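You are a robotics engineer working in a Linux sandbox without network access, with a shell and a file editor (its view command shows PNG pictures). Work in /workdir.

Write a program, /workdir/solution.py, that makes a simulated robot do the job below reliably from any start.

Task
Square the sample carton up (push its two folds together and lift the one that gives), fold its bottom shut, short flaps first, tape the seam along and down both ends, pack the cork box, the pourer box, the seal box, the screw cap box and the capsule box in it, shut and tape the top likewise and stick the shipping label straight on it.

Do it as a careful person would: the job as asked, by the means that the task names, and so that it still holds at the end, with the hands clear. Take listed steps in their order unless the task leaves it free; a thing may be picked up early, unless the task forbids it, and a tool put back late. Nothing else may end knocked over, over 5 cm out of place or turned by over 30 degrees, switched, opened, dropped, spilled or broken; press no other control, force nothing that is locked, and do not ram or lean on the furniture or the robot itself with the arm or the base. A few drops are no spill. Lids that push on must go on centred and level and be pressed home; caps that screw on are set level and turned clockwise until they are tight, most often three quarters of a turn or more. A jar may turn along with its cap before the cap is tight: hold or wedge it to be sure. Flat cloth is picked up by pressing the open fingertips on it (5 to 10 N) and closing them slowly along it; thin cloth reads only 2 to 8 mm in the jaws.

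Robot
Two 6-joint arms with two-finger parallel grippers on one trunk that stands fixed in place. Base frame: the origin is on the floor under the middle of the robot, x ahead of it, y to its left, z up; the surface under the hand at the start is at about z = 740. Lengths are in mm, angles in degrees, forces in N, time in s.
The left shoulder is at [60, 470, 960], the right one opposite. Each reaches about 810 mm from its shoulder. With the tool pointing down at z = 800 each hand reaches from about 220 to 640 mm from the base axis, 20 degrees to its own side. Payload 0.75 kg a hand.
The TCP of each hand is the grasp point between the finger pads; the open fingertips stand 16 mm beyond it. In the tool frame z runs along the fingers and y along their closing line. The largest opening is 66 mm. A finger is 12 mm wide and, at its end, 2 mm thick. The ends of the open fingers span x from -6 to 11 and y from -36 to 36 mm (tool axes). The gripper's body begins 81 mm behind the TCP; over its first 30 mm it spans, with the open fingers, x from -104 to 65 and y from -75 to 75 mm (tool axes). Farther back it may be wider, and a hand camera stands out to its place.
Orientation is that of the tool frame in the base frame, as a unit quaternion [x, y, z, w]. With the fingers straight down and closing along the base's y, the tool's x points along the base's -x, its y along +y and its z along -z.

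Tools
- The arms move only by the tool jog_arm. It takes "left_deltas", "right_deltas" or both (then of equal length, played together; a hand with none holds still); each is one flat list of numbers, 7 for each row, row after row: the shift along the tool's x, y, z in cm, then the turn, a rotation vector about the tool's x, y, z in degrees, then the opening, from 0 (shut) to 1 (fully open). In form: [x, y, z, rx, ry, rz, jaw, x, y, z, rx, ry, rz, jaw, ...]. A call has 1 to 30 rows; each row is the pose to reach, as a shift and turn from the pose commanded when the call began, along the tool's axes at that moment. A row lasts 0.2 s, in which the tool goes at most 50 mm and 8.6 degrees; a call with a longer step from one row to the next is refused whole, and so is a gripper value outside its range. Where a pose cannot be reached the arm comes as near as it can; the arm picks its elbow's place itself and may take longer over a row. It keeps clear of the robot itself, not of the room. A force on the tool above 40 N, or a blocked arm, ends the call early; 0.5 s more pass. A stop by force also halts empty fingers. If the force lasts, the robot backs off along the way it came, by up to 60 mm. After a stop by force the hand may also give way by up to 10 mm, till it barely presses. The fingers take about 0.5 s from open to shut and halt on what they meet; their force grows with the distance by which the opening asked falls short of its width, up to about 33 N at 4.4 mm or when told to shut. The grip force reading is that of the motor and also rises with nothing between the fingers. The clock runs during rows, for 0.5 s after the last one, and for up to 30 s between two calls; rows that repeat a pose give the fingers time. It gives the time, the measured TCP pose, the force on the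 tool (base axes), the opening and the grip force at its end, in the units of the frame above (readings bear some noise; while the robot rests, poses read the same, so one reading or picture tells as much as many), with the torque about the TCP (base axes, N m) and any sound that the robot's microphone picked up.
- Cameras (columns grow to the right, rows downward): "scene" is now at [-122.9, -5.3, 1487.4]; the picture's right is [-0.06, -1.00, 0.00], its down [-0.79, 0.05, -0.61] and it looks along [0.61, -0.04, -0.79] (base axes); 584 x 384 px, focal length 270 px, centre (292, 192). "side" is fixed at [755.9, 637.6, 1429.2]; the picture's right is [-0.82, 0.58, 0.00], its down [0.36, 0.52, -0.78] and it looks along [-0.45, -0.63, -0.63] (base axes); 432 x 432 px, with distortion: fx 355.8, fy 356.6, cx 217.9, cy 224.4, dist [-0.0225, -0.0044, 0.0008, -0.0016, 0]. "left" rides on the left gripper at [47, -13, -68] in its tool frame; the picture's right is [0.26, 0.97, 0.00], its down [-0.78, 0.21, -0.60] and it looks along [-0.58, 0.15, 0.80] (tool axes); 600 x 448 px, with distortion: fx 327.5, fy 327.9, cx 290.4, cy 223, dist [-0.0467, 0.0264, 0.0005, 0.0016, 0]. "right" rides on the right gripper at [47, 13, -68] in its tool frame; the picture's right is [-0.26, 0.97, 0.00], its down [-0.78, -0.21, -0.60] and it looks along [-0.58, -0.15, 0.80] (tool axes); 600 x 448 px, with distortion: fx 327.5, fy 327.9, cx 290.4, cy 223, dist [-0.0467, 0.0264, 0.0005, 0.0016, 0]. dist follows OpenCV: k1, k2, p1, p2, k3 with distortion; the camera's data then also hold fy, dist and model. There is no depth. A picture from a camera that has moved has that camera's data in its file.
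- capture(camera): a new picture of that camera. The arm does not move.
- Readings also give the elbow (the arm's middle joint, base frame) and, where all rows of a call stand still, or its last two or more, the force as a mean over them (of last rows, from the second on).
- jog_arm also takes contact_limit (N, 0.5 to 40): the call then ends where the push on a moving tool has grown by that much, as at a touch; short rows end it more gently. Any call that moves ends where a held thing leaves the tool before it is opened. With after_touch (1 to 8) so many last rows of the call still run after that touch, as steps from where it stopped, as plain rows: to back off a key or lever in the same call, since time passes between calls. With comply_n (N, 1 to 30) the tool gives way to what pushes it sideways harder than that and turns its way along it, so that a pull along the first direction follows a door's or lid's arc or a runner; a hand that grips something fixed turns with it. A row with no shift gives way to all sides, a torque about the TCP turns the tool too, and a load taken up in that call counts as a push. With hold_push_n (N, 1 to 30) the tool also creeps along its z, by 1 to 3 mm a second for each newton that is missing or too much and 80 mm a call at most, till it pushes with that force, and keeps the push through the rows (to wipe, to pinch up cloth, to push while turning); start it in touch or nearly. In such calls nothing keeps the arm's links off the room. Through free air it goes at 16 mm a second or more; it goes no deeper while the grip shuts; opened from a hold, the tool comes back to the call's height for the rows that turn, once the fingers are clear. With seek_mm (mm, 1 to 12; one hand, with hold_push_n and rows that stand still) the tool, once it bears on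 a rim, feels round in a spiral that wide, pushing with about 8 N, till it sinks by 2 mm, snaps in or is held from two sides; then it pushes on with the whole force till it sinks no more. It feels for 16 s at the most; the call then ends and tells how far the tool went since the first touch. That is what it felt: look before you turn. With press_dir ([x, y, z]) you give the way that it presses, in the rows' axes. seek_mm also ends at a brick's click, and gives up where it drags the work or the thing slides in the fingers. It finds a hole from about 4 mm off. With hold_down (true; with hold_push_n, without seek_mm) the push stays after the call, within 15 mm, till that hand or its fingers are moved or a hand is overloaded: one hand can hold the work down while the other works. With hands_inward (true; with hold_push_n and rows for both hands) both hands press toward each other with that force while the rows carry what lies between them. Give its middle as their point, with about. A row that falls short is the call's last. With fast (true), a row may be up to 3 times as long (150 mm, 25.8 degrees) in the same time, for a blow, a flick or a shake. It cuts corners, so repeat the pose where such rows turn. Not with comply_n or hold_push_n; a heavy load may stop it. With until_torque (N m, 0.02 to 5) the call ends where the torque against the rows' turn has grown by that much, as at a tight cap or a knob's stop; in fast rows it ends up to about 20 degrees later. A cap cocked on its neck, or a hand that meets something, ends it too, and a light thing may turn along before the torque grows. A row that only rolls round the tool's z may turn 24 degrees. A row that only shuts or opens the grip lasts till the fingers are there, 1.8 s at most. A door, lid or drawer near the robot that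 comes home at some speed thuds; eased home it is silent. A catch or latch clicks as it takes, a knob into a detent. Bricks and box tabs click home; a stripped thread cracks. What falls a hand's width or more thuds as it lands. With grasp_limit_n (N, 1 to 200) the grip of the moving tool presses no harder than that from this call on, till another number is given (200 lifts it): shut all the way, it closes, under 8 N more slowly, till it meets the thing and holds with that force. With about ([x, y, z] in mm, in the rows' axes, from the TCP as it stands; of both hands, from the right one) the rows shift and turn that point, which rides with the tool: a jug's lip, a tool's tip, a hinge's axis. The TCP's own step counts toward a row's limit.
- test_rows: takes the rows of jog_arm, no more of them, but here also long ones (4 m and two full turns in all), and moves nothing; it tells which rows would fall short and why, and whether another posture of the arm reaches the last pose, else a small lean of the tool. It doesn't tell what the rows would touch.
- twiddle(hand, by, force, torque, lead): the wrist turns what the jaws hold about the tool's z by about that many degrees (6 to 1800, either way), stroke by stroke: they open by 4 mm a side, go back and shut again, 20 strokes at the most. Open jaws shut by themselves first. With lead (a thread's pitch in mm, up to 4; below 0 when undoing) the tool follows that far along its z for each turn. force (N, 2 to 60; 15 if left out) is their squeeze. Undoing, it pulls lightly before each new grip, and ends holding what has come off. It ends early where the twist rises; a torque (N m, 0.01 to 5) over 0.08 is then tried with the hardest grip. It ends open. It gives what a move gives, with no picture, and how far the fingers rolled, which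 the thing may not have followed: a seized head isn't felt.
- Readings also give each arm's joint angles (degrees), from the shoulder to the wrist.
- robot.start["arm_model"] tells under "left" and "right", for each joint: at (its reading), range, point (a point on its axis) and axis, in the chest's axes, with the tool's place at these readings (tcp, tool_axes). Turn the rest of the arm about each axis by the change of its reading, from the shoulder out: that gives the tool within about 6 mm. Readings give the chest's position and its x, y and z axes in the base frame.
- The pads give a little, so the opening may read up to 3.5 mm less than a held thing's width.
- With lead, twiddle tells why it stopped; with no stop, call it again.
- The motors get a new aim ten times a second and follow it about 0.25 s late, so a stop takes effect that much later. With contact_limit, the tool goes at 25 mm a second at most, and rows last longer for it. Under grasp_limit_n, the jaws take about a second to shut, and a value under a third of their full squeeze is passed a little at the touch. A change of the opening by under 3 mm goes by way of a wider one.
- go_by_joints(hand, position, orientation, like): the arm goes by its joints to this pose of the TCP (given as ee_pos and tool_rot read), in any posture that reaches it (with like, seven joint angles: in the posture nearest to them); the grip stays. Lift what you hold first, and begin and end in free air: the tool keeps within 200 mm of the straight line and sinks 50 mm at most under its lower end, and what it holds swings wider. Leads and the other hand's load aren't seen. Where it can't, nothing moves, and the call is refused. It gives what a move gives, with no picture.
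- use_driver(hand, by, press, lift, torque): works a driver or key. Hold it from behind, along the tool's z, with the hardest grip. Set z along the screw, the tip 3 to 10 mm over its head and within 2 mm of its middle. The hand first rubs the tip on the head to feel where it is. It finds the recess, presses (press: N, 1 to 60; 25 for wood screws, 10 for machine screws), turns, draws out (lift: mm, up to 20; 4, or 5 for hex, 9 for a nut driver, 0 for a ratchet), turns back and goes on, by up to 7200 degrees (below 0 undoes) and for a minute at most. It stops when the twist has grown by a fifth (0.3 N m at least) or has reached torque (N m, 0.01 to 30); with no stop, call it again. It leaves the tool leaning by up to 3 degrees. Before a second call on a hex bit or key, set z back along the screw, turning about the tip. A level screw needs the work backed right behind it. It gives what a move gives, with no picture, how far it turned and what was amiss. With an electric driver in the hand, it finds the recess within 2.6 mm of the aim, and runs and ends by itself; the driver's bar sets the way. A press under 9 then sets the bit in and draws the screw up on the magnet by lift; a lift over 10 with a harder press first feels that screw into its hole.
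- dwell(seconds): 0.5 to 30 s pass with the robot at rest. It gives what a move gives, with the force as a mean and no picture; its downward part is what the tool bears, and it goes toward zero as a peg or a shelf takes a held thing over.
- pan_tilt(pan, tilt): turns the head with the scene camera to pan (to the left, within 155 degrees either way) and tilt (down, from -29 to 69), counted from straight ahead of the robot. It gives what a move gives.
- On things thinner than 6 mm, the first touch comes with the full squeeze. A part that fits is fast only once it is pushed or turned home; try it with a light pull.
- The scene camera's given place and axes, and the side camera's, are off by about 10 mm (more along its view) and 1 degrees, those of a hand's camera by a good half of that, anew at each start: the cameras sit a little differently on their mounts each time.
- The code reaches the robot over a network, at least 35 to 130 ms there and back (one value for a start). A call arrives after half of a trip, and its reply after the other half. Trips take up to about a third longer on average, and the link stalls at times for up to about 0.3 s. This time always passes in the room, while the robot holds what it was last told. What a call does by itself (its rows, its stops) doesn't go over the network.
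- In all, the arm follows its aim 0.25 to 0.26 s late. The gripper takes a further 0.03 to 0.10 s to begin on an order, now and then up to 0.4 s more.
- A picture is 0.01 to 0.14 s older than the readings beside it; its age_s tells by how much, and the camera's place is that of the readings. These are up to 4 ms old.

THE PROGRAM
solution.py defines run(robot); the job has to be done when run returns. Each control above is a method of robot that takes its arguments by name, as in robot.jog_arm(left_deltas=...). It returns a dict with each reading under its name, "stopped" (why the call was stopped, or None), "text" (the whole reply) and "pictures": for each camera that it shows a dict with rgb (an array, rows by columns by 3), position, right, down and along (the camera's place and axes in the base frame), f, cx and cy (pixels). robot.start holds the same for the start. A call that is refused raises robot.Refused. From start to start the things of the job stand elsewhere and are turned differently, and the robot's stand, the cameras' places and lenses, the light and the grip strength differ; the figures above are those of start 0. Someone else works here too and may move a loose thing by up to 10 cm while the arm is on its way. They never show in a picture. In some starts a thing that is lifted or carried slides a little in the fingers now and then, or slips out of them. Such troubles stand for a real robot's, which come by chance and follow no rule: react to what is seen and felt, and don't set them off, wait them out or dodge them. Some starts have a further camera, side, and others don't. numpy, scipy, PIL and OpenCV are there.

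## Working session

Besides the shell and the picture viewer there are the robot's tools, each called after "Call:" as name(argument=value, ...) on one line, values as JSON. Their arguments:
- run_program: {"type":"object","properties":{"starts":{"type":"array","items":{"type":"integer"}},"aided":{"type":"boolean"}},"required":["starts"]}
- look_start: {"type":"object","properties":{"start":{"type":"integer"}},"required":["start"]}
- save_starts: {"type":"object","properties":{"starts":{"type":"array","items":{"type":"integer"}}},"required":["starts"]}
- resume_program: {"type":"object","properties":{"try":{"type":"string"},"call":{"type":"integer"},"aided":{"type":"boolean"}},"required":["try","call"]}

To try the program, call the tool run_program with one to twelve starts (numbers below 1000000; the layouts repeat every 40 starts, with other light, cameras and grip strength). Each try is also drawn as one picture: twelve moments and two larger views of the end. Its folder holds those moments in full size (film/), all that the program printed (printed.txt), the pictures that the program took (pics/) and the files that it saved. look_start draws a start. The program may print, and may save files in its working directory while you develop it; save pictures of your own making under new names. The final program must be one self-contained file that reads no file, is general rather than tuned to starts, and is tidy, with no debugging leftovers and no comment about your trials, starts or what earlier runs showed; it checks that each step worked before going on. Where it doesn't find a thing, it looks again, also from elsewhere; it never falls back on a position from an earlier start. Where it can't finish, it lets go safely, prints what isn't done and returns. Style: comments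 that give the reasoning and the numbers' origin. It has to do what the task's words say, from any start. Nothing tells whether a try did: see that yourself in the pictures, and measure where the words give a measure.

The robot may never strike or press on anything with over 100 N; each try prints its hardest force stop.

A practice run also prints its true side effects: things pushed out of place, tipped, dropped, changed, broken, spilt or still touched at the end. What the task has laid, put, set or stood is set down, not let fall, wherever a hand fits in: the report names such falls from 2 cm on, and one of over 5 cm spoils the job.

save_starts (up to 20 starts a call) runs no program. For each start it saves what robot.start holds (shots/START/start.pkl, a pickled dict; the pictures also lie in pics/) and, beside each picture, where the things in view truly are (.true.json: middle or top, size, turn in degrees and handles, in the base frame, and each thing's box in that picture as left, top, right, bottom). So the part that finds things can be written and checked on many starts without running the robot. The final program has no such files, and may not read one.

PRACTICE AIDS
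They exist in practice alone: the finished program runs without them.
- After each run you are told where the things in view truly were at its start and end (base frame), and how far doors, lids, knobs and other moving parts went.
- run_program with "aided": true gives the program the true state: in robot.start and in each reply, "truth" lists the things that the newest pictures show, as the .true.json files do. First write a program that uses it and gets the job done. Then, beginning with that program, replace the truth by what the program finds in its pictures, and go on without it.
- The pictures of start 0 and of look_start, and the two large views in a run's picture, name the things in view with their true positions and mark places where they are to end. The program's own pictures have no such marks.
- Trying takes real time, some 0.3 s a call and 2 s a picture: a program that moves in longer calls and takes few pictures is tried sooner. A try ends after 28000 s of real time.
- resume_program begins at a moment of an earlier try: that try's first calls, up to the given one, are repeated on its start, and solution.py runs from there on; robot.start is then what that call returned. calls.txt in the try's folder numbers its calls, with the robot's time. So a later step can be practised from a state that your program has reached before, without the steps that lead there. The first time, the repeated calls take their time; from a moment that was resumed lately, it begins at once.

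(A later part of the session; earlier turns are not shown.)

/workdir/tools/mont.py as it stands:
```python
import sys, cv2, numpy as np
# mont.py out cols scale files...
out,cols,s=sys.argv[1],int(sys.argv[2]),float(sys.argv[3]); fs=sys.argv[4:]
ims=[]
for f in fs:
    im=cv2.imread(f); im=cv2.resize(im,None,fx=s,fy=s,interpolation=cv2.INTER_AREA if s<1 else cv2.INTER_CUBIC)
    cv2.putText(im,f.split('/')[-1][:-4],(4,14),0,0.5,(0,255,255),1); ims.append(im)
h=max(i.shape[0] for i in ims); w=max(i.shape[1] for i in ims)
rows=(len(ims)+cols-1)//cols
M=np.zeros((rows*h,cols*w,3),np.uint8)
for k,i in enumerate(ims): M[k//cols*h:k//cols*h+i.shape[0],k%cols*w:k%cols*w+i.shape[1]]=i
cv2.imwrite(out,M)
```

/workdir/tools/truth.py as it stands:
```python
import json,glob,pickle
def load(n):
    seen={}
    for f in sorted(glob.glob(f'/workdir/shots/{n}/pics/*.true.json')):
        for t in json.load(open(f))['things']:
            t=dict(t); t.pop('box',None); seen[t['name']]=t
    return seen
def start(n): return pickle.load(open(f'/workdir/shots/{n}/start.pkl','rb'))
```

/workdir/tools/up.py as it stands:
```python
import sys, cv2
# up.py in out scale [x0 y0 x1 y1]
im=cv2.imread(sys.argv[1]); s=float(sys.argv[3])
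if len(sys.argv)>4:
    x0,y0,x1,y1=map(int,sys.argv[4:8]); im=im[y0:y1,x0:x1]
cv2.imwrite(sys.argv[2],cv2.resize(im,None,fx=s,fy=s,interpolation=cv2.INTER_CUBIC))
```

```bash
cd /workdir && cat src/body.py src/plan.py src/handle.py dev/dbg2.py
```

```text
from kin import *
from scipy.spatial.distance import cdist

TABLE = 740.0

def lattice(*ranges, step=15.0):
    axes = [np.linspace(a, b, max(2, int(np.ceil(abs(b - a) / step)) + 1)) for a, b in ranges]
    P = np.stack(np.meshgrid(*axes, indexing="ij"), -1).reshape(-1, 3)
    return P[np.any((P == P.min(0)) | (P == P.max(0)), 1)]

def finger_points():
    P = []
    for z in (16, 8, -2, -12, -23, -34, -45, -57):
        f = min((16 - z) / 61, 1)
        for x in np.linspace(-4 - 21 * f, 9 + 16 * f, 2 if f < 0.2 else 3):
            P += [[x, 0, z], [x, 2 + 25 * f, z]]
    return np.array(P)

FINGER = finger_points()
PALM = np.vstack([lattice((-22, 22), (-76, 76), (-92, -68), step=24), lattice((45, 65), (-22, 22), (-92, -64), step=22),
                  lattice((-112, -65), (-25, 25), (-135, -92), step=25), lattice((-65, 45), (-15, 15), (-125, -95), step=30),
                  lattice((-32, 32), (-36, 36), (-230, -92), step=36)])
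LINK_RADIUS = 32.0

def hand_points(opening, spare=0):
    """The gripper's skin in the tool frame, without the last `spare` mm of the fingers."""
    F = FINGER[FINGER[:, 2] <= 16 - spare] + [0, opening / 2, 0]
    return np.vstack([F, F * [1, -1, 1], PALM])

def link_points(hand, q):
    P = fk(hand, q, True)[1]
    return np.vstack([np.linspace(P[2], P[3], 9), np.linspace(P[0], P[2], 5)[1:-1]])

def skin(blocks, step=20.0):
    return np.vstack([apply(T, lattice(*[(-s / 2, s / 2) for s in size], step=step)) for T, size in blocks])

class Blocks:
    """Upright or turned cuboids, each a (pose of its middle, size)."""
    def __init__(self, blocks):
        self.axes = np.hstack([T[:3, :3] for T, _ in blocks])
        self.origin = np.hstack([T[:3, 3] @ T[:3, :3] for T, _ in blocks])
        self.half = np.hstack([size for _, size in blocks]) / 2

    def distances(self, P):
        d = (np.abs(P @ self.axes - self.origin) - self.half).reshape(len(P), -1, 3)
        out = np.maximum(d, 0)
        return np.sqrt(np.einsum("ijk,ijk->ij", out, out)) + np.minimum(d.max(2), 0)

    def distance(self, P):
        return self.distances(P).min()

FIXED = [(pose([600, 0, TABLE - 50]), [1000, 2400, 100]), (pose([-100, 0, 783]), [500, 1300, 100]),
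         (pose([-190, 0, 1200]), [120, 120, 800]), (pose([30, 470, 875]), [190, 130, 90]), (pose([30, -470, 875]), [190, 130, 90])]

LENGTH, WIDTH, FLAP, CARD = 244.0, 173.0, 86.0, 3.2
LONG_WALL, SHORT_WALL = 101.0, 94.0
BOTTOM_UP, UPRIGHT = FLAP + LONG_WALL, CARD + LONG_WALL

class Carton:
    """The squared carton standing on the table. u runs along the seam, away from the left arm; v across it; z up from the long flaps' creases."""
    def __init__(self, x, y, yaw, rim, flaps=(0, 0, 0, 0)):
        self.x, self.y, self.yaw, self.rim, self.flaps = x, y, yaw, rim, tuple(flaps)
        self.T = pose([x, y, TABLE + rim], yawed(yaw))
        self.u, self.v = self.T[:3, 0], self.T[:3, 1]

    def at(self, u, v, z):
        return apply(self.T, [u, v, z])

    def folded(self, *flaps):
        return Carton(self.x, self.y, self.yaw, self.rim, flaps)

    def placed(self, x, y, yaw):
        return Carton(x, y, yaw, self.rim, self.flaps)

    def hinge(self, k):
        """Frame on the crease of flap k (0, 1: short at -u, +u; 2, 3: long at -v, +v): x along it, y inward, z up."""
        p, a = (((-LENGTH / 2, 0, -3.5), -90), ((LENGTH / 2, 0, -3.5), 90), ((0, -WIDTH / 2, 0), 0), ((0, WIDTH / 2, 0), 180))[k]
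        return self.T @ pose(p, yawed(a))

    def on_flap(self, k, angle, r, along=0, off=0):
        """The point on the outer face of flap k, r from its crease, when the flap is folded in by that angle; `along` is its v or u."""
        return apply(self.hinge(k) @ pose([0, 0, 0], rx(np.radians(-angle))), [along * (-1, 1, 1, -1)[k], -CARD - off, r])

    def blocks(self):
        out = []
        for k, angle in enumerate(self.flaps):
            H, width, depth = self.hinge(k), (WIDTH, LENGTH)[k > 1], self.rim - 3.5 * (k < 2)
            out.append((H @ pose([0, -CARD / 2, -depth / 2]), [width, CARD, depth]))
            out.append((H @ pose([0, 0, 0], rx(np.radians(-angle))) @ pose([0, -CARD / 2, FLAP / 2]), [width - 4, CARD, FLAP]))
        return out

# Gun frame: origin in the roller's middle, x along the handle toward the roller, y to the side where the tape runs, z along the roller.
ROLLER = 12.0
GUN = [(pose([-229, -34, 0]), [132, 22, 28]), (pose([-103, -61, 0]), [107, 76, 58]), (pose([-103, -61, 0]), [76, 107, 58]),
       (pose([-22, -10, 0]), [68, 44, 56])]
from arms import *
from body import *

REACH = 572.0
OTHER = {"left": "right", "right": "left"}
REST = {"left": np.radians([-10, -35, 105, 0, 75, 0]), "right": np.radians([10, -35, 105, 0, 75, 0])}

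class Mover(Arms):
    def __init__(self, robot):
        super().__init__(robot)
        self.things = {}
        self.held = {h: np.zeros((0, 3)) for h in HANDS}

    def room(self, skip=(), **instead):
        things = {**self.things, **instead}
        return Blocks(FIXED + [b for name, blocks in things.items() if name not in skip for b in blocks])

    def shape(self, h, opening=None, spare=0):
        return np.vstack([hand_points(66 * self.jaw[h] if opening is None else opening, spare), self.held[h]])

    def ease(self, h, poses):
        """The least reserve, in degrees or half-millimetres, that the arm has in joint travel and reach along these poses."""
        worst, last = 99.0, None
        for T in poses:
            q, d = ik(h, T), np.linalg.norm(wrist(h, T))
            if q is None or (last is not None and np.abs(q - last).max() > 1.6):
                return -50 - abs(d - 400) / 10
            worst, last = min(worst, margin(q - self.offset[h]), (REACH - d) / 2, (d - 215) / 2), q
        return worst

    def clearance(self, h, q, shape, room):
        return min(room.distance(apply(fk(h, q), shape)), room.distance(link_points(h, q)) - LINK_RADIUS)

    def apart(self, h, q, shape, q2=None):
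        o = OTHER[h]
        q2 = self.goal[o] if q2 is None else q2
        mine, its = apply(fk(h, q), shape), apply(fk(o, q2), self.shape(o))
        a, b = link_points(h, q), link_points(o, q2)
        return min(cdist(mine, its).min() - 4, cdist(mine, b).min() - LINK_RADIUS, cdist(a, its).min() - LINK_RADIUS, cdist(a, b).min() - 2 * LINK_RADIUS)

    def rate(self, h, poses, shape, rooms, floor=-99, other=None):
        worst = self.ease(h, poses)
        for i, T in enumerate(poses):
            if worst < max(floor, -40):
                break
            q = ik(h, T)
            worst = min(worst, self.clearance(h, q, shape, rooms[i] if isinstance(rooms, list) else rooms) - 3)
            if other is not None:
                worst = min(worst, self.apart(h, q, shape, other) - 8)
        return worst

    def choose(self, what, options, rate, enough=12.0):
        """The first of the options (best liked first) with enough reserve, or else the one with the most."""
        best, top = None, -99
        for option in options:
            value = rate(option, top)
            if value > top:
                best, top = option, value
            if top >= enough:
                break
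        self.note(what, best, top)
        if top < -2:
            raise Stuck(f"no way to {what}")
        return best

    def note(self, what, best, top):
        print("  plan", what, best if np.size(np.array(best, object)) < 9 else "", round(top, 1))

    def route(self, h, goal, opening=None, skip=()):
        shape, room, start = self.shape(h, opening), self.room(skip), self.goal[h]
        free = lambda q: min(self.clearance(h, q, shape, room), self.apart(h, q, shape) - 5)
        ends = [(fk(h, q)[:3, 3], free(q) - 1.5) for q in (start, goal)]

        def leg(a, b):
            reach = np.abs(b - a) @ [600, 600, 450, 200, 250, 120]
            for q in np.linspace(a, b, int(reach / 22) + 3)[1:-1]:
                need = min([22] + [gap_ + 0.15 * np.linalg.norm(fk(h, q)[:3, 3] - p) for p, gap_ in ends])
                if free(q) < need or margin(q - self.offset[h]) < -1:
                    return False
            return True

        def ways_out(q):
            T = fk(h, q)
            for up, back in ((0, 0), (50, 0), (30, 50), (110, 20), (80, 90), (190, 60)):
                via = ik(h, shifted(backed(T, back), up * UP))
                if via is not None and np.abs(via - q).max() < 1.2 and (up == 0 or leg(q, via)):
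                    yield via
            for lift in (20, 40):
                via = q - np.radians([0, lift, 0, 0, 0, 0])
                if leg(q, via):
                    yield via

        if leg(start, goal):
            return [goal]
        outs, ins = list(ways_out(start)), list(ways_out(goal))
        for a, b in sorted(((a, b) for a in outs for b in ins), key=lambda ab: np.abs(np.diff([start, *ab, goal], axis=0)).max(1).sum()):
            if leg(a, b):
                return [a, b, goal]
        rng = np.random.default_rng(0)
        for k in range(60):
            a, b = outs[rng.integers(len(outs))], ins[rng.integers(len(ins))]
            via = np.r_[REST[h][:3], (a + b)[3:] / 2] + np.radians(rng.normal(0, 1, 6) * [35, 15, 20, 30, 20, 30]) * (k > 0)
            if free(via) > 22 and leg(a, via) and leg(via, b):
                return [a, via, b, goal]
        raise Stuck(f"the {h} arm finds no free way to {fk(h, goal)[:3, 3].round()}")

    def go(self, h, target, jaw=None, pace=1.0, skip=()):
        goal = target if np.ndim(target) == 1 else ik(h, target)
        if goal is None or margin(goal - self.offset[h]) < -1:
            raise Stuck(f"the {h} hand cannot reach {np.round(target[:3, 3])}")
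        if gap(self.tcp(h), self.want(h))[0] > 9:
            self.resync(h)
        self.trim[h] = np.zeros(6)
        path = [self.goal[h]]
        for q in self.route(h, goal, 66 * max(self.jaw[h], jaw or 0), skip):
            n = np.ceil(max(np.degrees(np.abs(q - path[-1])).max() / 7.5, gap(fk(h, q), fk(h, path[-1]))[0] / 42) / pace)
            path += list(np.linspace(path[-1], q, int(n) + 1)[1:])
        if len(path) > 1:
            path[-1:] = [0.75 * path[-1] + 0.25 * path[-2], path[-1]]
        stopped = self.play({h: path[1:] or path}, {} if jaw is None else {h: jaw})
        if stopped:
            raise Stuck(f"the {h} arm met something on its way: {stopped}")
from plan import *
from itertools import product

SIDE = {"left": -1, "right": 1}

def middle(C):
    return C.T @ pose([0, 0, -LONG_WALL / 2])

def clasp(h, M, tilt, roll, press, low=0):
    """Both open fingertips on the end wall on this hand's side; M is the frame in the middle of the four walls."""
    out = LENGTH / 2 + CARD - press + 6.5 * abs(sind(tilt))
    return M @ tip_at([SIDE[h] * out, 0, -low], aimed(90 + 90 * SIDE[h], tilt, roll))

def grip_on_gun(slant, at=-180):
    return pose([at, -34, 0], tool([cosd(slant), 0, sind(slant)], ydir=[0, 1, 0]))

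def gun_over(C, u, z, lean, v=0):
    """The gun with its roller at (u, v, z) of the carton, on its way toward -u; lean 0 is nose down, above 0 the handle trails."""
    a, b = -cosd(lean) * UP - sind(lean) * C.u, sind(lean) * UP - cosd(lean) * C.u
    return pose(C.at(u, v, z), np.column_stack([a, b, np.cross(a, b)]))

def lying(x, y, yaw):
    return pose([x, y, TABLE + 29], yawed(yaw) @ np.diag([1, -1, -1]))
"""development helpers for the src/ modules: logging, checkpoints, truth"""
import sys; sys.path.insert(0,'/workdir/src')
import pickle, glob, os, time
from plan import *
np.set_printoptions(precision=1,suppress=True,linewidth=220,legacy='1.25')
CAL={8:{'right':([2.34,.14,-.35,-6.02,-.03,-.72],[1.65,3.24,.13,-.08,-.03,-.7]),'left':([.84,-.35,.45,-3.26,-1.66,.11],[.02,6.62,-6.75,-.18,-.38,.11])}}
LOG=[]
def shot(A,cam,tag=''):
    r=A.call('capture',camera=cam); p=r['pictures'][cam]
    LOG.append(dict(n=A.calls,tag=tag,cam=cam,pic=p,q={h:A.joints(h) for h in HANDS},raw={h:A.read_joints(h) for h in HANDS},truth=r.get('truth'),op={h:A.opening(h) for h in HANDS}))
    pickle.dump(LOG,open('log.pkl','wb'))
    return r
def save(A,name):
    robot=A.robot; A.robot=None; run=os.path.basename(os.getcwd())
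    pickle.dump(A.__dict__,open(f'/workdir/ck/{run}_{name}.pkl','wb')); A.robot=robot
    print('CHECKPOINT',run,name,'call',A.calls,'t',A.last['t'])
def load(cls,robot,name):
    d=pickle.load(open(f'/workdir/ck/{name}.pkl','rb')); d=d if isinstance(d,dict) else d.__dict__
    st=robot.start
    if 'left_ee_pos' not in st: robot.start=d['last']
    A=cls(robot); A.__dict__.update(d); A.robot=robot
    if 'left_ee_pos' in st: A.last=st
    return A
def push(A,h):
    q=A.joints(h); tau=STIFF*(q-A.goal[h])*1e3; J=jac(h,q); P=J[:3]+np.cross(J[3:].T,16*fk(h,q)[:3,2]).T
    w=np.array([1,1,1,.5,.5,.1])
    return np.linalg.lstsq(P.T*w[:,None],tau*w,rcond=None)[0]
def tube(wall,flaps):
    t=np.radians(wall); side=173*np.array([np.cos(t),0,np.sin(t)]); A,B=np.array([-122.,0,0]),np.array([122.,0,0]); out={}
    for name,a,b in (("front",A,B),("right",B,B+side),("back",B+side,A+side),("left",A+side,A)):
        x=unit(b-a); W=pose((a+b)/2,np.column_stack([x,[0,1,0],np.cross(x,[0,1,0])])); half=50.5 if name in('front','back') else 47.
        out[name+' wall']=W[:3,3]
        for end,s in (("top",1),("bottom",-1)):
            out[f'{name} {end} flap']=(W@pose([0,s*half,0],rx(s*np.radians(flaps.get(f'{name} {end} flap',0))))@pose([0,s*43,0]))[:3,3]
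    return out
def parts(truth): return {t['name'][14:] or 'front wall':t for t in truth if t['name'].startswith('sample carton') and 'centre' in t}
def true_frame(truth):
    """frame of the tube's middle: x from left to right wall, y toward the top, z front to back"""
    p=parts(truth); th=([p[k]['now'] for k in ('left wall','right wall') if k in p]+[180-p[k]['now'] for k in ('back wall',) if k in p]+[90])[0]
    fl={k:t['now'] for k,t in p.items() if k.endswith('flap')}; M=tube(th,fl); mid=(M['left wall']+M['right wall'])/2
    ks=[k for k in p if k in M]; a=np.array([M[k]-mid for k in ks]); b=np.array([p[k]['centre'] for k in ks],float)
    R=Rot.align_vectors(b-b.mean(0),a-a.mean(0))[0].as_matrix()
    return pose(b.mean(0)-R@a.mean(0),R),th,fl
def true_carton(truth):
    F,th,fl=true_frame(truth); up=F[2,1]>0; end='top' if up else 'bottom'
    names=['left','right']+(['back','front'] if up else ['front','back'])
    return Carton(F[0,3],F[1,3],heading(F[:3,0]),UPRIGHT if up else BOTTOM_UP,[fl.get(f'{n} {end} flap',-0.1) for n in names]),F,th
BOX={'cork':(90,50,38),'pourer':(100,48,40),'seal':(70,45,34),'screw cap':(92,50,36),'capsule':(85,42,40)}
def true_things(A,truth):
    for t in truth:
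        n=t['name']
        if n.endswith(' box'): A.things[n[:-4]]=[(pose(t['centre'],yawed(t['yaw'])),BOX[n[:-4]])]
        if n=='label feeder': A.things['feeder']=[(pose(t['centre'],yawed(t['yaw'])),[125,160,80])]
        if n=='leaflet': A.things['leaflet']=[(pose(t['centre'],yawed(t['yaw'])),t['size'])]
def state(A,tag,cam='scene'):
    r=shot(A,cam,tag); C,F,th=true_carton(r['truth'])
    print(A.calls,tag,*[f"{h[0]}F{push(A,h).round().astype(int).tolist()}".replace(' ','') for h in HANDS],f"c{F[:3,3].round().astype(int).tolist()} yaw {C.yaw:.1f} tilt {np.degrees(np.arccos(abs(F[2,1]))):.1f} th {th:.1f}",np.round(C.flaps).astype(int).tolist())
    return C,r
def gun_state(A,r,grip):
    for t in r['truth']:
        if 'gun' in t['name']:
            G=A.tcp('right')@inv(grip); c=apply(inv(G),t['centre'])-[-142,-52,0]
            return f"gun off {c.round()} op {A.opening('right')} F {push(A,'right').round()} e {gap(A.tcp('right'),A.want('right'))[1]:.1f}d"
    return f"no gun op {A.opening('right')} F {push(A,'right').round()}"
def force_at(A,h):
    q=A.joints(h); tau=STIFF*(q-A.goal[h])*1e3; J=jac(h,q); R=fk(h,q)[:3,:3]; P=J[:3]+np.cross(J[3:].T,R@A.point[h]).T
    K=P@np.diag(1e-3/STIFF)@P.T
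    return A.push[h]-np.linalg.solve(K,-P@(q-A.goal[h]))
```

```bash
cd /workdir && cat solution.py && ls runs | tail -20 && cat tools/pick.sh && cat tmp/e1.py && cat tmp/e5.py && cat shots/8/pics/*scene.true.json | head -c 5000
```

```text
import sys; sys.path[:0]=['/workdir/dev']
from dbg2 import *
from handle import *
def run(robot):
    A=load(Mover,robot,'037_start8_end'); A.calls=321
    C,r=state(A,'start'); A.things['carton']=C.blocks()
    g=pose([0,5,0])@grip_on_gun(36.5,-193); A.point['right']=inv(g)[:3,3]; N=8
    def to(*ws,cams=()):
        s=A.trace('right',[(gun_over(C,u,z,l,0)@g,fu*C.u+fz*UP) for u,z,l,fu,fz in ws],step=7)
        for c in cams: r=shot(A,c)
        P=apply(inv(C.T),(A.tcp('right')@inv(g))[:3,3])
        print(A.calls,ws[-1],P.round(),(force_at(A,'right')@C.T[:3,:3]).round(1),A.opening('right'))
    to((150,-65,58,0,0),(137,-65,58,0,0),(137,-65,58,-N,0)); to((137,-35,58,-N,0)); to((137,-8,58,-N,0))
    to((137,-8,58,0,0),(141,8,45,0,0),(130,22,20,0,0),(112,22,0,0,0),(110,15,0,0,0),(110,15,0,0,-N))
    to((40,15,0,0,-N)); to((-30,15,-10,0,-N)); to((-110,15,-20,0,-N),cams=('scene',))
    to((-110,15,-20,0,0),(-120,21,-35,0,0),(-138,14,-55,0,0),(-143,-8,-70,0,0),(-137,-10,-72,0,0),(-137,-10,-72,N,0))
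    to((-137,-35,-72,N,0)); to((-137,-65,-72,N,0),cams=('scene',))
    to((-137,-65,-72,0,0),(-140,-68,-60,0,0)); to((-143,-68,-48,0,0)); to((-146,-68,-38,0,0),cams=('scene',)); to((-170,-68,-38,0,0));to((-200,-68,-38,0,0)); to((-230,-40,-38,0,0),cams=('scene',))
    state(A,'end'); save(A,'end')
022_start8
023_start8
024_start8
025_start8
026_start8
027_start8
028_start8
029_start8
030_start8
031_start8
032_start8
033_start8
034_start8
035_start8
036_start8
037_start8
038_start8
039_start8
040_start8
041_start8
#!/bin/bash
# pick.sh cam "sed-list" scale x0 y0 x1 y1 [keep]: crops (counted over the newest run's pictures of that camera, start's excluded)
cd /workdir; P=$(ls -d runs/* | tail -1)/pics; [ -z "$8" ] && rm -f tmp/c_*
for f in $(ls $P/*_$1.png | grep -v /000_ | tac | sed -n "$2"); do python3 tools/up.py $f tmp/c_$1_$(basename $f) $3 $4 $5 $6 $7; done; python3 tools/mont.py tmp/a.png ${COLS:-3} 1 tmp/c_*.png
import sys; sys.path.insert(0,'/workdir/dev')
from dbg import *
O=np.array([466,-150,740.]); yaw=-94; Rc=rz(np.radians(yaw))
W=lambda u,v,z: O+Rc@[u,v,z]
def hold(th,ov,g=25,back=0):
    t=np.radians(th); e=np.array([np.cos(t),0,np.sin(t)]); n=np.array([np.sin(t),0,-np.cos(t)]); out={}
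    for h,s in (('left',1),('right',-1)):
        gg=np.radians(g if h=='left' else 10)
        R=Rc@tool([s*np.cos(gg),np.sin(gg),0],xdir=[0,1,0])
        p=np.array([-120*s,0,4])+(92 if s>0 else 156)*e-s*4*n+[s*(ov-back),0,34*s]
        out[h]=tip(W(*p),R,x=-4)
    return out
def flip(Ts,deg,lift,shift=(0,0,0)):
    c=W(0,0,89); M=pose(c+[0,0,lift]+shift,turn(Rc[:,0],-deg))@pose(-c)
    return {h:M@T for h,T in Ts.items()}
if __name__=='__main__':
    for Ts in (hold(58,0,back=40),hold(58,0),hold(90,8),flip(hold(90,8),0,85),flip(hold(90,8),45,85,(-30,10,0)),flip(hold(90,8),90,47,(-70,20,0))):
        print([np.degrees(q).round() for h in HANDS for q in ik_all(h,Ts[h]) if margin(q)>0])
from e4 import *
K={'left':1,'right':-1}
def strad(S,h,phi,r,off=0,pitch=30,side=-1,dv=0):
    """inner finger on the short flap, jaws astride the long flap on `side` (-1 near)"""
    p=np.radians(phi); k=K[h]; t=np.radians(pitch); o=3.2+off
    R=S.R@tool([k*np.cos(t),0,-np.sin(t)],xdir=[-k,0,-1])
    return tip(S.W(k*(-122+r*np.sin(p)-o*np.cos(p)),side*88+dv,183+r*np.cos(p)+o*np.sin(p)),R,x=np.interp(phi,[20,50],[-4,9]))
def about(S,T,deg,side=-1):
    c=S.W(0,side*86.5,186.5); return pose(c,turn(S.R[:,0],side*deg))@pose(-c)@T
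if __name__=='__main__':
    S=Up((398,-126),-93); Fi=pose(S.W(0,-85,136),S.R@rx(np.radians(-90)))
    def rep(tag,h,T,fl,op):
        pl=tube_plates(Fi,90,fl); P=hand_points(T,op,False); d={k:box_distance(P,*b).min() for k,b in pl.items()}; k=sorted(d,key=d.get)[:3]
        print(tag,h,[(a,round(d[a])) for a in k],[np.degrees(q).round() for q in ik_all(h,T) if margin(q)>0 and abs(q[3])<2.5])
    for h in HANDS:
        for a,r in ((0,72),(45,66),(92,52)): rep(a,h,strad(S,h,a,r),{'left bottom':a,'right bottom':a},66)
        for b in (30,45,60): rep(b,h,about(S,strad(S,h,92,52),b),{'left bottom':93,'right bottom':93,'front bottom':b},3)
    h='right'
    for b in (0,30,60): rep(b,h,about(S,strad(S,h,85,52,side=1),b,1),{'left bottom':88,'right bottom':88,'back bottom':b},3)
def press(S,phi,r=62,u=-60,pitch=50,off=0):
    """left hand open, near finger on the near long flap"""
    p=np.radians(phi); t=np.radians(pitch); o=3.2+off
    R=S.R@tool([np.cos(t),0,-np.sin(t)],xdir=[-1,0,-1])
    return tip(S.W(u,-86.5+r*np.sin(p)-o*np.cos(p)+33,186.5+r*np.cos(p)+o*np.sin(p)),R,x=9)
{"time_s": 0.0, "things": [{"name": "sample carton", "centre": [445.0, -165.0, 742.0], "size": [240.0, 101.0, 4.0], "yaw": -90.0, "tilt": 0, "foot_top_z": [740.0, 743.0]}, {"name": "cork box", "centre": [326.0, 32.0, 759.0], "size": [90.0, 50.0, 38.0], "yaw": -162.0, "tilt": 0, "foot_top_z": [740.0, 778.0], "box": [291, 170, 310, 199]}, {"name": "sample carton inside", "top": [400.0, -165.0, 828.0], "size": [228.0, 158.0], "yaw": -90.0}, {"name": "pourer box", "centre": [420.0, 50.0, 760.0], "size": [100.0, 48.0, 40.0], "yaw": -93.0, "tilt": 0, "foot_top_z": [740.0, 780.0], "box": [284, 153, 313, 172]}, {"name": "seal box", "centre": [342.0, 160.0, 757.0], "size": [70.0, 45.0, 34.0], "yaw": -141.0, "tilt":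 0, "foot_top_z": [740.0, 774.0], "box": [255, 166, 276, 190]}, {"name": "screw cap box", "centre": [372.0, 253.0, 758.0], "size": [92.0, 50.0, 36.0], "yaw": -11.0, "tilt": 0, "foot_top_z": [740.0, 776.0], "box": [230, 154, 254, 182]}, {"name": "capsule box", "centre": [498.0, 204.0, 760.0], "size": [85.0, 42.0, 40.0], "yaw": -21.0, "tilt": 0, "foot_top_z": [740.0, 780.0], "box": [250, 131, 271, 156]}, {"name": "shipping label", "centre": [605.0, 60.0, 815.0], "size": [76.0, 114.0, 0.0], "yaw": -90.0, "tilt": 0, "foot_top_z": [814.0, 816.0], "box": [289, 106, 311, 128]}, {"name": "sample carton left bottom flap", "centre": [355.0, -130.0, 749.0], "handles": [[320.0, -157.0, 750.0]], "moves": "turns", "axis": [0.0, -1.0, 0.03], "pivot": [398.0, -130.0, 749.0], "now": 0.0, "shut_open": [90.0, 0.0], "box": [322, 172, 370, 196]}, {"name": "sample carton front bottom flap", "centre": [351.0, -165.0, 742.0], "handles": [[316.0, -126.0, 742.0]], "moves": "turns", "axis": [0.0, 1.0, 0.0], "pivot": [394.0, -165.0, 742.0], "now": 0.0, "shut_open": [90.0, 0.0], "box": [322, 178, 389, 200]}, {"name": "sample carton left wall", "centre": [445.0, -130.0, 749.0], "moves": "turns", "axis": [-1.0, 0.0, 0.0], "pivot": [445.0, -215.0, 750.0], "now": 2.0, "shut_open": [90.0, 0.0], "box": [322, 152, 369, 175]}, {"name": "sample carton left top flap", "centre": [535.0, -130.0, 749.0], "handles": [[570.0, -130.0, 749.0]], "moves": "turns", "axis": [0.0, 1.0, -0.03], "pivot": [492.0, -130.0, 749.0], "now": 0.0, "shut_open": [90.0, 0.0], "box": [325, 136, 368, 155]}, {"name": "sample carton back bottom flap", "centre": [351.0, -335.0, 752.0], "handles": [[316.0, -374.0, 752.0]], "moves": "turns", "axis": [0.0, -1.0, 0.0], "pivot": [394.0, -335.0, 752.0], "now": 0.0, "shut_open": [90.0, 0.0], "box":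 [370, 176, 441, 204]}, {"name": "sample carton front top flap", "centre": [539.0, -165.0, 742.0], "handles": [[574.0, -165.0, 742.0]], "moves": "turns", "axis": [0.0, -1.0, 0.0], "pivot": [496.0, -165.0, 742.0], "now": 0.0, "shut_open": [90.0, 0.0]}, {"name": "sample carton back wall", "centre": [445.0, -335.0, 752.0], "moves": "turns", "axis": [-1.0, 0.0, 0.0], "pivot": [445.0, -455.0, 750.0], "now": 178.0, "shut_open": [90.0, 0.0], "box": [368, 154, 437, 183]}, {"name": "sample carton right bottom flap", "centre": [355.0, -370.0, 745.0], "handles": [[320.0, -343.0, 744.0]], "moves": "turns", "axis": [0.0, 1.0, -0.03], "pivot": [398.0, -370.0, 745.0], "now": -0.0, "shut_open": [90.0, 0.0]}]}
```

View /workdir/start0/pics/000_scene.png

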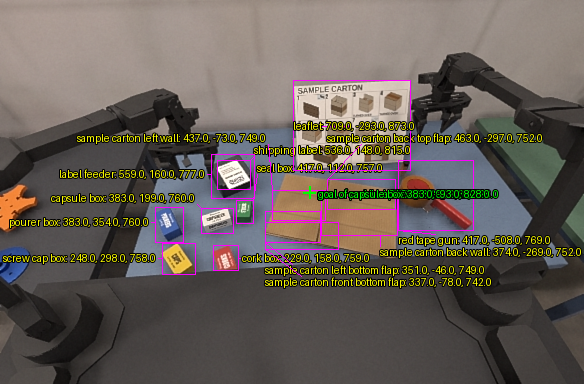

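```bash
cd /workdir && ls runs/036_start8 runs/041_start8 ck; cat runs/036_start8/printed.txt | tail -30; cat runs/041_start8/printed.txt | tail -30; python3 -c "
import sys; sys.path.insert(0,'tools')
from truth import *
t=load(8)
for k,v in t.items():
    if not k.startswith('sample'): print(k,v)
"
```

```text
ck:
005_start8_pushed.pkl
005_start8_up.pkl
007_start8_pushed.pkl
007_start8_up.pkl
008_start8_up.pkl
010_start8_end.pkl
011_start8_end.pkl
011_start8_up.pkl
013_start8_135.pkl
014_start8_130.pkl
014_start8_end.pkl
015_start8_end.pkl
017_start8_down.pkl
017_start8_end.pkl
018_start8_135.pkl
018_start8_90.pkl
018_start8_end.pkl
019_start8_combed.pkl
019_start8_end.pkl
019_start8_short.pkl
020_start8_end.pkl
021_start8_short.pkl
022_start8_end.pkl
023_start8_end.pkl
024_start8_end.pkl
024_start8_grip.pkl
025_start8_end.pkl
025_start8_pin.pkl
027_start8_above.pkl
027_start8_end.pkl
027_start8_gun.pkl
027_start8_held.pkl
029_start8_end.pkl
029_start8_pre.pkl
030_start8_end.pkl
032_start8_end.pkl
033_start8_end.pkl
033_start8_free.pkl
036_start8_end.pkl
036_start8_grip.pkl
037_start8_end.pkl
037_start8_pre.pkl
039_start8_end.pkl
040_start8_end.pkl
041_start8_end.pkl

runs/036_start8:
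calls.txt
film
film.png
log.pkl
pics
printed.txt
solution.py

runs/041_start8:
calls.txt
film
film.png
log.pkl
pics
printed.txt
solution.py
270 start lF[0,0,0] rF[4,3,2] c[389, -121, 876] yaw -110.3 tilt 0.1 th 89.9 [90, 90, 90, 90]
276 gun down lF[-1,1,1] rF[1,1,1] c[389, -122, 876] yaw -110.2 tilt 0.1 th 89.9 [90, 0, 90, 90]
[{'name': 'red tape gun', 'centre': [478.0, -603.0, 769.0], 'size': [307.0, 125.0, 58.0], 'yaw': 14.0, 'tilt': 0, 'foot_top_z': [740.0, 798.0], 'handles': [[392.0, -643.0, 769.0]]}]
280 clasp lF[1,2,0] rF[0,-2,0] c[392, -117, 876] yaw -110.4 tilt 0.0 th 89.9 [90, 90, 90, 90]
282 carried lF[-1,0,0] rF[-2,-5,1] c[369, -151, 876] yaw -46.1 tilt 0.0 th 89.9 [90, 90, 90, 90]
284 free lF[2,-3,-2] rF[-2,-1,2] c[369, -150, 876] yaw -45.6 tilt 0.0 th 89.9 [90, 90, 90, 90]
287 held lF[-9,15,4] rF[0,0,0] c[363, -156, 876] yaw -45.5 tilt 0.1 th 89.9 [90, 90, 90, 90]
gun off [ 5. -3.  0.] op 22.0 F [0. 1. 0.] e 0.2d
CHECKPOINT 036_start8 grip call 293 t 331.1
25 gun off [ 6. -2.  7.] op 21.7 F [-1.  0.  2.] e 0.6d [9]
50 gun off [ 6. -1. 12.] op 21.7 F [-2.  1.  2.] e 0.7d [16]
90 gun off [ 5. -2. 12.] op 21.7 F [ 0. -0.  2.] e 0.8d [16]
CHECKPOINT 036_start8 end call 301 t 335.6
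322 start lF[-8,12,3] rF[1,1,1] c[360, -160, 876] yaw -45.6 tilt 0.1 th 89.7 [90, 90, 90, 90]
323 (137, -65, 58, -8, 0) [130.   6. -47.] [-8.6  0.5  2.3] 22.9
call 324 None ['heard: rip']
324 (137, -35, 58, -8, 0) [127. -14. -11.] [-7.  -3.7  4.5] 23.2
call 325 None ['heard: rip']
325 (137, -8, 58, -8, 0) [103. -12.  32.] [-14.5  -2.    4.5] 22.9
call 327 None ['heard: rip']
327 (110, 15, 0, 0, -8) [116.  -4.  14.] [ 0.5 -0.8 -7.7] 21.7
call 328 None ['heard: rip, rip']
328 (40, 15, 0, 0, -8) [53. -6. 13.] [ 1.2 -1.3 -7.2] 21.7
call 329 None ['heard: rip, rip']
329 (-30, 15, -10, 0, -8) [-15.  -8.  14.] [ 1.3 -1.8 -6.8] 21.7
call 330 None ['heard: rip, rip']
331 (-110, 15, -20, 0, -8) [-98.  -5.  12.] [ 1.4 -0.5 -8.9] 22.3
call 333 None ['heard: rip']
333 (-137, -10, -72, 8, 0) [-128.   -7.   11.] [ 8.5 -1.5  3.4] 22.6
call 334 None ['heard: rip']
334 (-137, -35, -72, 8, 0) [-127.   -6.  -27.] [10.  -0.8  0.9] 22.6
336 (-137, -65, -72, 8, 0) [-128.   -6.  -58.] [ 9.9 -0.8  0.8] 22.6
337 (-140, -68, -60, 0, 0) [-138.   -0.  -65.] [ 0.1 -0.2  0.5] 22.6
338 (-143, -68, -48, 0, 0) [-143.    1.  -64.] [-0.4 -0.3  1.1] 22.6
340 (-146, -68, -38, 0, 0) [-146.    1.  -65.] [-0.2 -0.1  0.8] 22.6
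341 (-170, -68, -38, 0, 0) [-169.    1.  -64.] [-0.2 -0.3  1.1] 22.6
342 (-200, -68, -38, 0, 0) [-199.    1.  -64.] [-0.2 -0.3  1. ] 22.6
call 343 None ['heard: snap']
344 (-230, -40, -38, 0, 0) [-225.    5.  -31.] [0.2 0.1 1.7] 22.6
345 end lF[-8,11,3] rF[1,4,1] c[356, -162, 876] yaw -47.4 tilt 0.3 th 89.6 [90, 90, 90, 90]
CHECKPOINT 041_start8 end call 345 t 410.1
cork box {'name': 'cork box', 'centre': [326.0, 32.0, 759.0], 'size': [90.0, 50.0, 38.0], 'yaw': -162.0, 'tilt': 0, 'foot_top_z': [740.0, 778.0]}
pourer box {'name': 'pourer box', 'centre': [420.0, 50.0, 760.0], 'size': [100.0, 48.0, 40.0], 'yaw': -93.0, 'tilt': 0, 'foot_top_z': [740.0, 780.0]}
seal box {'name': 'seal box', 'centre': [342.0, 160.0, 757.0], 'size': [70.0, 45.0, 34.0], 'yaw': -141.0, 'tilt': 0, 'foot_top_z': [740.0, 774.0]}
screw cap box {'name': 'screw cap box', 'centre': [372.0, 253.0, 758.0], 'size': [92.0, 50.0, 36.0], 'yaw': -11.0, 'tilt': 0, 'foot_top_z': [740.0, 776.0]}
capsule box {'name': 'capsule box', 'centre': [498.0, 204.0, 760.0], 'size': [85.0, 42.0, 40.0], 'yaw': -21.0, 'tilt': 0, 'foot_top_z': [740.0, 780.0]}
shipping label {'name': 'shipping label', 'centre': [605.0, 60.0, 815.0], 'size': [76.0, 114.0, 0.0], 'yaw': -90.0, 'tilt': 0, 'foot_top_z': [814.0, 816.0]}
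```

```bash
cd /workdir && cat runs/036_start8/solution.py; cat runs/035_start8/solution.py 2>/dev/null | head -40; for r in 010 014 017; do echo == $r; cat runs/${r}_start8/solution.py; tail -25 runs/${r}_start8/printed.txt; done
```

```text
import sys; sys.path[:0]=['/workdir/dev']
from dbg2 import *
from handle import *
TL={"left":50,"right":35}
def run(robot):
    A=load(Mover,robot,'033_start8_end'); A.calls=269; A.resync("left")
    C,r=state(A,'start'); true_things(A,r['truth']); A.things['carton']=C.blocks()
    g1=pose([-62-142,14-52,0],tool([cosd(51),0,sind(51)],ydir=[0,-1,0])); G=lying(474,-606,10)@pose([142,52,0])
    A.held['right']=apply(inv(g1),skin(GUN,30))
    A.go('right',shifted(G@g1,[0,0,70]),pace=.7); A.move(right=shifted(G@g1,[0,0,3]),step=10)
    A.load['right']=None; A.held['right']=np.zeros((0,3)); A.grip(right=1.); A.move(right=backed(A.want('right'),70))
    C,r=state(A,'gun down'); print([t for t in r['truth'] if 'gun' in t['name']])
    for h in HANDS: A.go(h,clasp(h,middle(C),TL[h],0,-30),jaw=1.)
    A.move(**{h:clasp(h,middle(C),TL[h],0,8) for h in HANDS},step=10); state(A,'clasp')
    C2=C.placed(370,-150,-45); Ms=[shifted(middle(C),15*UP)]+[shifted(blend(middle(C),middle(C2),f),15*UP) for f in np.linspace(0,1,8)[1:]]+[middle(C2)]
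    A.move(**{h:[clasp(h,M,TL[h],0,8) for M in Ms] for h in HANDS},step=12,deg=4); state(A,'carried')
    A.move(**{h:clasp(h,middle(C2),TL[h],0,-30) for h in HANDS},step=10); C,r=state(A,'free'); A.things['carton']=C.blocks()
    A.go('left',tip_at(C.at(-40,62,30),aimed(-85,45)),jaw=0.)
    A.load['left']=(-10,np.array([0,0,16.])); A.move(left=tip_at(C.at(-40,62,3),aimed(-85,45),x=9),step=8); C,r=state(A,'held')
    t=[t for t in r['truth'] if 'gun' in t['name']]; G=lying(*t[0]['centre'][:2],t[0]['yaw'])@pose([142,52,0]) if t else G
    A.things['gun']=[(G@T,s) for T,s in GUN]
    g=grip_on_gun(52,-182); A.go('right',shifted(G@g,[0,0,60]),jaw=.8); shot(A,'right')
    A.move(right=G@g,step=10); A.grip(right=0.,hold=5); r=shot(A,'right'); print(gun_state(A,r,g))
    save(A,'grip')
    A.load['right']=(3,apply(inv(g),[-110,-50,0]))
    for z in (25,50,90):
        A.move(right=shifted(G@g,[0,0,z]),step=10); r=shot(A,'scene'); print(z,gun_state(A,r,g),[t['tilt'] for t in r['truth'] if 'gun' in t['name']])
    shot(A,'side'); shot(A,'right'); save(A,'end')
import sys; sys.path[:0]=['/workdir/dev']
from dbg2 import *
from handle import *
def run(robot):
    A=load(Mover,robot,'033_start8_end'); A.calls=269
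    C,r=state(A,'start'); true_things(A,r['truth']); A.things['carton']=C.blocks()
    g1=pose([-62-142,14-52,0],tool([cosd(51),0,sind(51)],ydir=[0,-1,0])); G=lying(474,-606,10)@pose([142,52,0])
    A.held['right']=apply(inv(g1),skin(GUN,30))
    A.go('right',shifted(G@g1,[0,0,70]),pace=.7); A.move(right=shifted(G@g1,[0,0,3]),step=10)
    A.load['right']=None; A.held['right']=np.zeros((0,3)); A.grip(right=1.); A.move(right=backed(A.want('right'),70))
    C,r=state(A,'gun down'); print([t for t in r['truth'] if 'gun' in t['name']])
    for h in HANDS: A.go(h,clasp(h,middle(C),30,0,-30),jaw=1.)
    A.move(**{h:clasp(h,middle(C),30,0,8) for h in HANDS},step=10); state(A,'clasp')
    C2=C.placed(370,-150,-45); Ms=[shifted(middle(C),15*UP)]+[shifted(blend(middle(C),middle(C2),f),15*UP) for f in np.linspace(0,1,8)[1:]]+[middle(C2)]
    A.move(**{h:[clasp(h,M,30,0,8) for M in Ms] for h in HANDS},step=12,deg=4); state(A,'carried')
    A.move(**{h:clasp(h,middle(C2),30,0,-30) for h in HANDS},step=10); C,r=state(A,'free'); A.things['carton']=C.blocks()
    A.go('left',tip_at(C.at(-40,62,30),aimed(-85,45)),jaw=0.)
    A.load['left']=(-10,np.array([0,0,16.])); A.move(left=tip_at(C.at(-40,62,3),aimed(-85,45),x=9),step=8); C,r=state(A,'held')
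    t=[t for t in r['truth'] if 'gun' in t['name']]; G=lying(*t[0]['centre'][:2],t[0]['yaw'])@pose([142,52,0]) if t else G
    A.things['gun']=[(G@T,s) for T,s in GUN]
    g=grip_on_gun(52,-182); A.go('right',shifted(G@g,[0,0,60]),jaw=.8); shot(A,'right')
    A.move(right=G@g,step=10); A.grip(right=0.,hold=5); r=shot(A,'right'); print(gun_state(A,r,g))
    save(A,'grip')
    A.load['right']=(3,apply(inv(g),[-110,-50,0]))
    for z in (25,50,90):
        A.move(right=shifted(G@g,[0,0,z]),step=10); r=shot(A,'scene'); print(z,gun_state(A,r,g),[t['tilt'] for t in r['truth'] if 'gun' in t['name']])
    shot(A,'side'); shot(A,'right'); save(A,'end')
== 010
import sys; sys.path.insert(0,'/workdir/dev')
from dbg import *
def run(robot):
    A=Arms(robot); hard_cal(A,8)
    O=np.array([445,-165,740.]); yaw=-90
    W=lambda u,v,z: O+rz(np.radians(yaw))@[u,v,z]
    tip=lambda p,R,y=0: pose(np.array(p)-16*R[:,2]-y*R[:,1],R)
    RR=lambda t: tool([0.25,np.sin(np.radians(t)),-np.cos(np.radians(t))],[0,1,0]); RL=tool([0.2,-0.38,-1],[1,0.0,0])
    A.jump('left',tip(W(-128,-25,120),RL)); A.jump('right',tip(W(300,-25,120),RR(22))); A.grip(left=0,right=0)
    for zl,zr,tl in ((2,9,30),(2,11.5,30),(2,6,22),(2,3,15)):
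        R=RR(tl)
        A.move(left=tip(W(-134,-25,20),RL),right=tip(W(300,-25,20),R))
        A.move(left=tip(W(-134,-25,zl),RL),right=tip(W(300,-25,zr),R),step=6)
        A.move(left=tip(W(-124,-25,zl),RL),right=tip(W(289,-25,zr),R),step=5); print('z',A.tcp('left')@[0,0,16,1],A.tcp('right')@[0,0,16,1])
        for s in (15,32):
            if A.move(left=tip(W(-124+s*0.65,-25-0.6*s,zl-0.15*s),RL),right=tip(W(289-s,-25,zr+0.1*s),R),step=5): break
            brief(A,s,'side')
        if angle(LOG[-1])>5: break
        A.move(right=tip(W(289-s,-25,zr+22),R),step=4); brief(A,'lift','side')
        if angle(LOG[-1])>5: break
        A.move(right=tip(W(289-s,-25,zr),R),step=8)
        A.move(left=tip(W(-134,-25,zl),RL),right=tip(W(305,-25,zr),R),step=10)
        c=carton(shot(A,'side')); O[:2]=c['centre'][:2]; yaw=c['yaw']
    save(A,'end')
z [420.5 -40.4 742.1   1. ] [ 419.6 -455.6  747.9    1. ]
8 15 le[11 10 2]F[-10 17  7] re[ 1 -14  0]F[ 5 -9 0] C [448.0, -161.0, 743.0] yaw -90.0 tilt 0 lw=2 lbf=0 rbf=-0 bw=178 fbf=0 bbf=0 ltf=0
10 32 le[25 20 4]F[-4 17 7] re[ 4 -31 -1]F[ 5 -16 -6] C [452.0, -162.0, 743.0] yaw -90.0 tilt 0 lw=2 lbf=0 rbf=-0 bw=178 fbf=-0 bbf=0 ltf=0
12 lift le[25 20 4]F[-6 20 13] re[ 4 -31 -1]F[ 4 -16 -5] C [452.0, -162.0, 748.0] yaw -90.0 tilt 3 lw=2 lbf=0 rbf=-0 bw=178 fbf=-0 bbf=0 ltf=0
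z [420.4 -34.9 742.5   1. ] [ 420.5 -450.6  751.3    1. ]
20 15 le[11 10 2]F[-10 18  7] re[ 1 -14  0]F[ 5 -8 0] C [449.0, -156.0, 742.0] yaw -91.0 tilt 0 lw=2 lbf=0 rbf=-0 bw=178 fbf=0 bbf=0 ltf=0
22 32 le[24 20 4]F[-11 25 12] re[ 4 -31 -1]F[ 4 -16 -1] C [452.0, -157.0, 742.0] yaw -91.0 tilt 0 lw=2 lbf=0 rbf=-0 bw=178 fbf=0 bbf=0 ltf=0
24 lift le[24 20 4]F[-9 23 12] re[ 5 -29  0]F[ 4 -15 -5] C [452.0, -157.0, 742.0] yaw -91.0 tilt 0 lw=9 lbf=0 rbf=-0 bw=171 fbf=0 bbf=0 ltf=0
CHECKPOINT 010_start8 end call 24 t 26.2
== 014
import sys; sys.path.insert(0,'/workdir/dev')
from dbg import *
def run(robot):
    A=load(robot,'010_start8_end'); A.calls=32
    O=np.array([457,-155,740.]); yaw=-92
    W=lambda u,v,z: O+rz(np.radians(yaw))@[u,v,z]
    RR=lambda t: tool([0.25,np.sin(np.radians(t)),-np.cos(np.radians(t))],[0,1,0]); R=RR(30); RL=tool([0.2,-0.38,-1],[1,0.0,0])
    # state of run 011 at call 32
    O0=np.array([450,-160,740.]); W0=lambda u,v,z: O0+rz(np.radians(-91))@[u,v,z]
    for h,T in (('right',tip(W0(205,-25,4+170*np.sin(np.radians(60))-14),R)),('left',tip(W0(-124,-25,0.8),RL))):
        q=ik(h,T,A.goal[h]); A.way[h]=np.sign(q-A.goal[h]); A.goal[h]=q
    A.way['left']=-A.way['left']*0+np.sign(A.goal['left']-load(robot,'010_start8_end').goal['left'])
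    for h in HANDS: A.sent[h]=A.command(h,A.goal[h],A.way[h])
    def P(th,rho,ov=4):
        t=np.radians(th); r=np.radians(rho); M=np.array([[np.cos(r),np.sin(r)],[-np.sin(r),np.cos(r)]])
        e=np.array([np.cos(t),np.sin(t)]); n=np.array([np.sin(t),-np.cos(t)])
        a=M@(np.array([-240,0])+14*e-5*n); c=M@(150*e+5*n); d=unit(c-a)
        a=a+ov*d+[120,4]; c=c-ov*d+[120,4]
        tl=np.radians(21+rho); 
        return tip(W(a[0],-25,a[1]),tool([0.2+rho/200,-np.sin(tl),-np.cos(tl)],[1,0.0,0])),tip(W(c[0],-25,c[1]),R)
    def go(L,tag):
        ps=[P(*l) for l in L]; s=A.move(left=[p[0] for p in ps],right=[p[1] for p in ps],step=12,deg=4); brief(A,tag,'side'); return s
    go([(62,0)],62)
    go([(70,5),(80,11),(90,17)],90)
    go([(100,23),(115,32)],115)
    go([(130,42)],130)
    save(A,'130')
    go([(115,28),(100,14),(90,4),(85,0)],85)
    go([(75,0,-10)],75)
    A.move(right=tip(W(230,-25,150),R)); brief(A,'free','side')
    A.call('dwell',seconds=10); brief(A,'10s','side')
    save(A,'end')
34 62 le[ 17 21 -10]F[-1 10 -5] re[ 10 -23  6]F[ -6 -12 11] C [473.0, -142.0, 747.0] yaw -93.0 tilt 2 lw=54 lbf=0 rw=54 rbf=-0 bw=126 fbf=0 bbf=0 ltf=0
36 90 le[13 12 -3]F[10 -6 -5] re[ 13 -18 14]F[-2 -8 11] C [471.0, -149.0, 785.0] yaw -93.0 tilt 21 lw=86 lbf=0 rw=86 rbf=-0 bw=94 bbf=0 fbf=0 ltf=0
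38 115 le[ 3 3 -3]F[ 8 -9 -8] re[ 16 -13 18]F[-2 -7 14] C [466.0, -162.0, 814.0] yaw -90.0 tilt 37 lw=112 lbf=0 rw=112 rbf=-0 bw=68 bbf=0 fbf=0 ltf=0
40 130 le[ 0 3 -6]F[ 0 2 -2] re[15 -9 19]F[-4 -6 19] C [466.0, -175.0, 828.0] yaw -90.0 tilt 46 lw=128 lbf=0 rw=128 rbf=-0 bw=52 bbf=0 fbf=0 ltf=0
CHECKPOINT 014_start8 130 call 40 t 38.3
42 85 le[27 24 0]F[-12 28  5] re[ 20 -34 12]F[ -3 -18 16] C [489.0, -135.0, 752.0] yaw -96.0 tilt 5 lw=72 lbf=13 rw=72 rbf=-0 bw=108 fbf=-2 bbf=0 rtf=-0
44 75 le[14 13 -3]F[12 -8 -5] re[ 5 -4 7]F[ 6 -2 3] C [478.0, -137.0, 749.0] yaw -96.0 tilt 3 lbf=1 lw=67 rw=67 rbf=-0 bw=113 fbf=1 bbf=0 rtf=-0
46 free le[ 0 0 -2]F[ 8 -11 -5] re[ 0 -2 1]F[ 4 0 -1] C [466.0, -150.0, 742.0] yaw -94.0 tilt 0 lw=58 lbf=1 rw=58 rbf=-0 fbf=1 ltf=0 bw=122 bbf=0
48 10s le[1 0 1]F[ 6 -7 -4] re[-1 -2 1]F[ 2 0 -2] C [466.0, -150.0, 742.0] yaw -94.0 tilt 0 lw=58 lbf=1 rw=58 rbf=-0 fbf=1 ltf=0 bw=122 bbf=0
CHECKPOINT 014_start8 end call 48 t 55.9
== 017
import sys; sys.path[:0]=['/workdir/dev','/workdir/tmp']
from e1 import *
def shift(T,d): return pose(T[:3,3]+d,T[:3,:3])
def run(robot):
    A=load(robot,'014_start8_end'); A.calls=48
    A.move(left=shift(A.want('left'),[0,30,200]),right=shift(A.want('right'),[0,-50,100]),jaws=dict(left=1,right=1))
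    T=hold(58,0,back=45)
    A.jump('left',shift(T['left'],[0,0,120]),np.radians([-42,52,90,33,-57,71])); A.jump('right',shift(T['right'],[0,0,120]),np.radians([-22,47,112,-97,-93,-69]))
    A.move(**T); brief(A,'pre','side')
    def go(L,tag,**k): s=A.move(left=[t['left'] for t in L],right=[t['right'] for t in L],**k); brief(A,tag,'side')
    go([hold(58,2),hold(66,4),hold(75,6)],75,step=8)
    go([hold(83,8),hold(90,12)],90,step=8)
    H=hold(90,12)
    go([flip(H,0,85)],'up',step=15)
    go([flip(H,a,85,(-70*a/90,20*a/90,0)) for a in range(10,91,10)],'turned',step=15,deg=5)
    go([flip(H,90,45,(-70,20,0))],'down',step=8)
    save(A,'down')
    go([flip(hold(90,0,back=40),90,45,(-70,20,0))],'free',step=8)
    save(A,'end')
53 pre le[3 1 0]F[-6 5 5] re[ 0 0 -2]F[-4 2 4] C [466.0, -150.0, 742.0] yaw -94.0 tilt 0 lw=58 rw=58 lbf=1 ltf=0 rbf=-0 rtf=-0 bw=122
55 75 le[5 3 0]F[ 8 -7 -7] re[ 3 -4 0]F[ 5 -4 -7] C [471.0, -150.0, 742.0] yaw -95.0 tilt 0 lw=76 rw=76 lbf=1 rbf=-0 rtf=-0 ltf=0 bw=104 bbf=0 btf=0
57 90 le[11 10 0]F[ 8 -4 -7] re[ 5 -11  0]F[ 2 -4 -8] C [475.0, -149.0, 742.0] yaw -95.0 tilt 0 rw=90 lw=90 lbf=1 rbf=-0 rtf=-0 ltf=0 bw=90 bbf=0 btf=0
59 up le[12 11 -5]F[ 6 -1 -7] re[ 6 -10 -2]F[ 6 -6 -7] C [475.0, -146.0, 823.0] yaw -95.0 tilt 1 rw=89 lw=89 lbf=1 rbf=-0 rtf=-0 ltf=0 bw=91 bbf=0
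61 turned le[ 9 11 -3]F[-10 12  2] re[ 6 -11  0]F[ 1 -5 2] C [314.0, -119.0, 909.0] yaw -93.0 tilt 89 rw=87 lw=87 lbf=1 rbf=-0 rtf=-0 ltf=0 bw=93 bbf=0
63 down le[13 12 2]F[-3 8 6] re[ 6 -11  4]F[-6 -7 9] C [316.0, -118.0, 876.0] yaw -94.0 tilt 90 rw=88 lw=88 rtf=-0 lbf=1 rbf=-0 ltf=0 bw=92 bbf=0
CHECKPOINT 017_start8 down call 63 t 81.2
65 free le[ 0 -1 1]F[ 9 -7 -6] re[0 1 1]F[ 2 0 -3] C [311.0, -118.0, 876.0] yaw -93.0 tilt 90 rw=87 lw=87 rtf=-0 lbf=1 ltf=0 rbf=-0 bw=93 btf=0
CHECKPOINT 017_start8 end call 65 t 83.3
```

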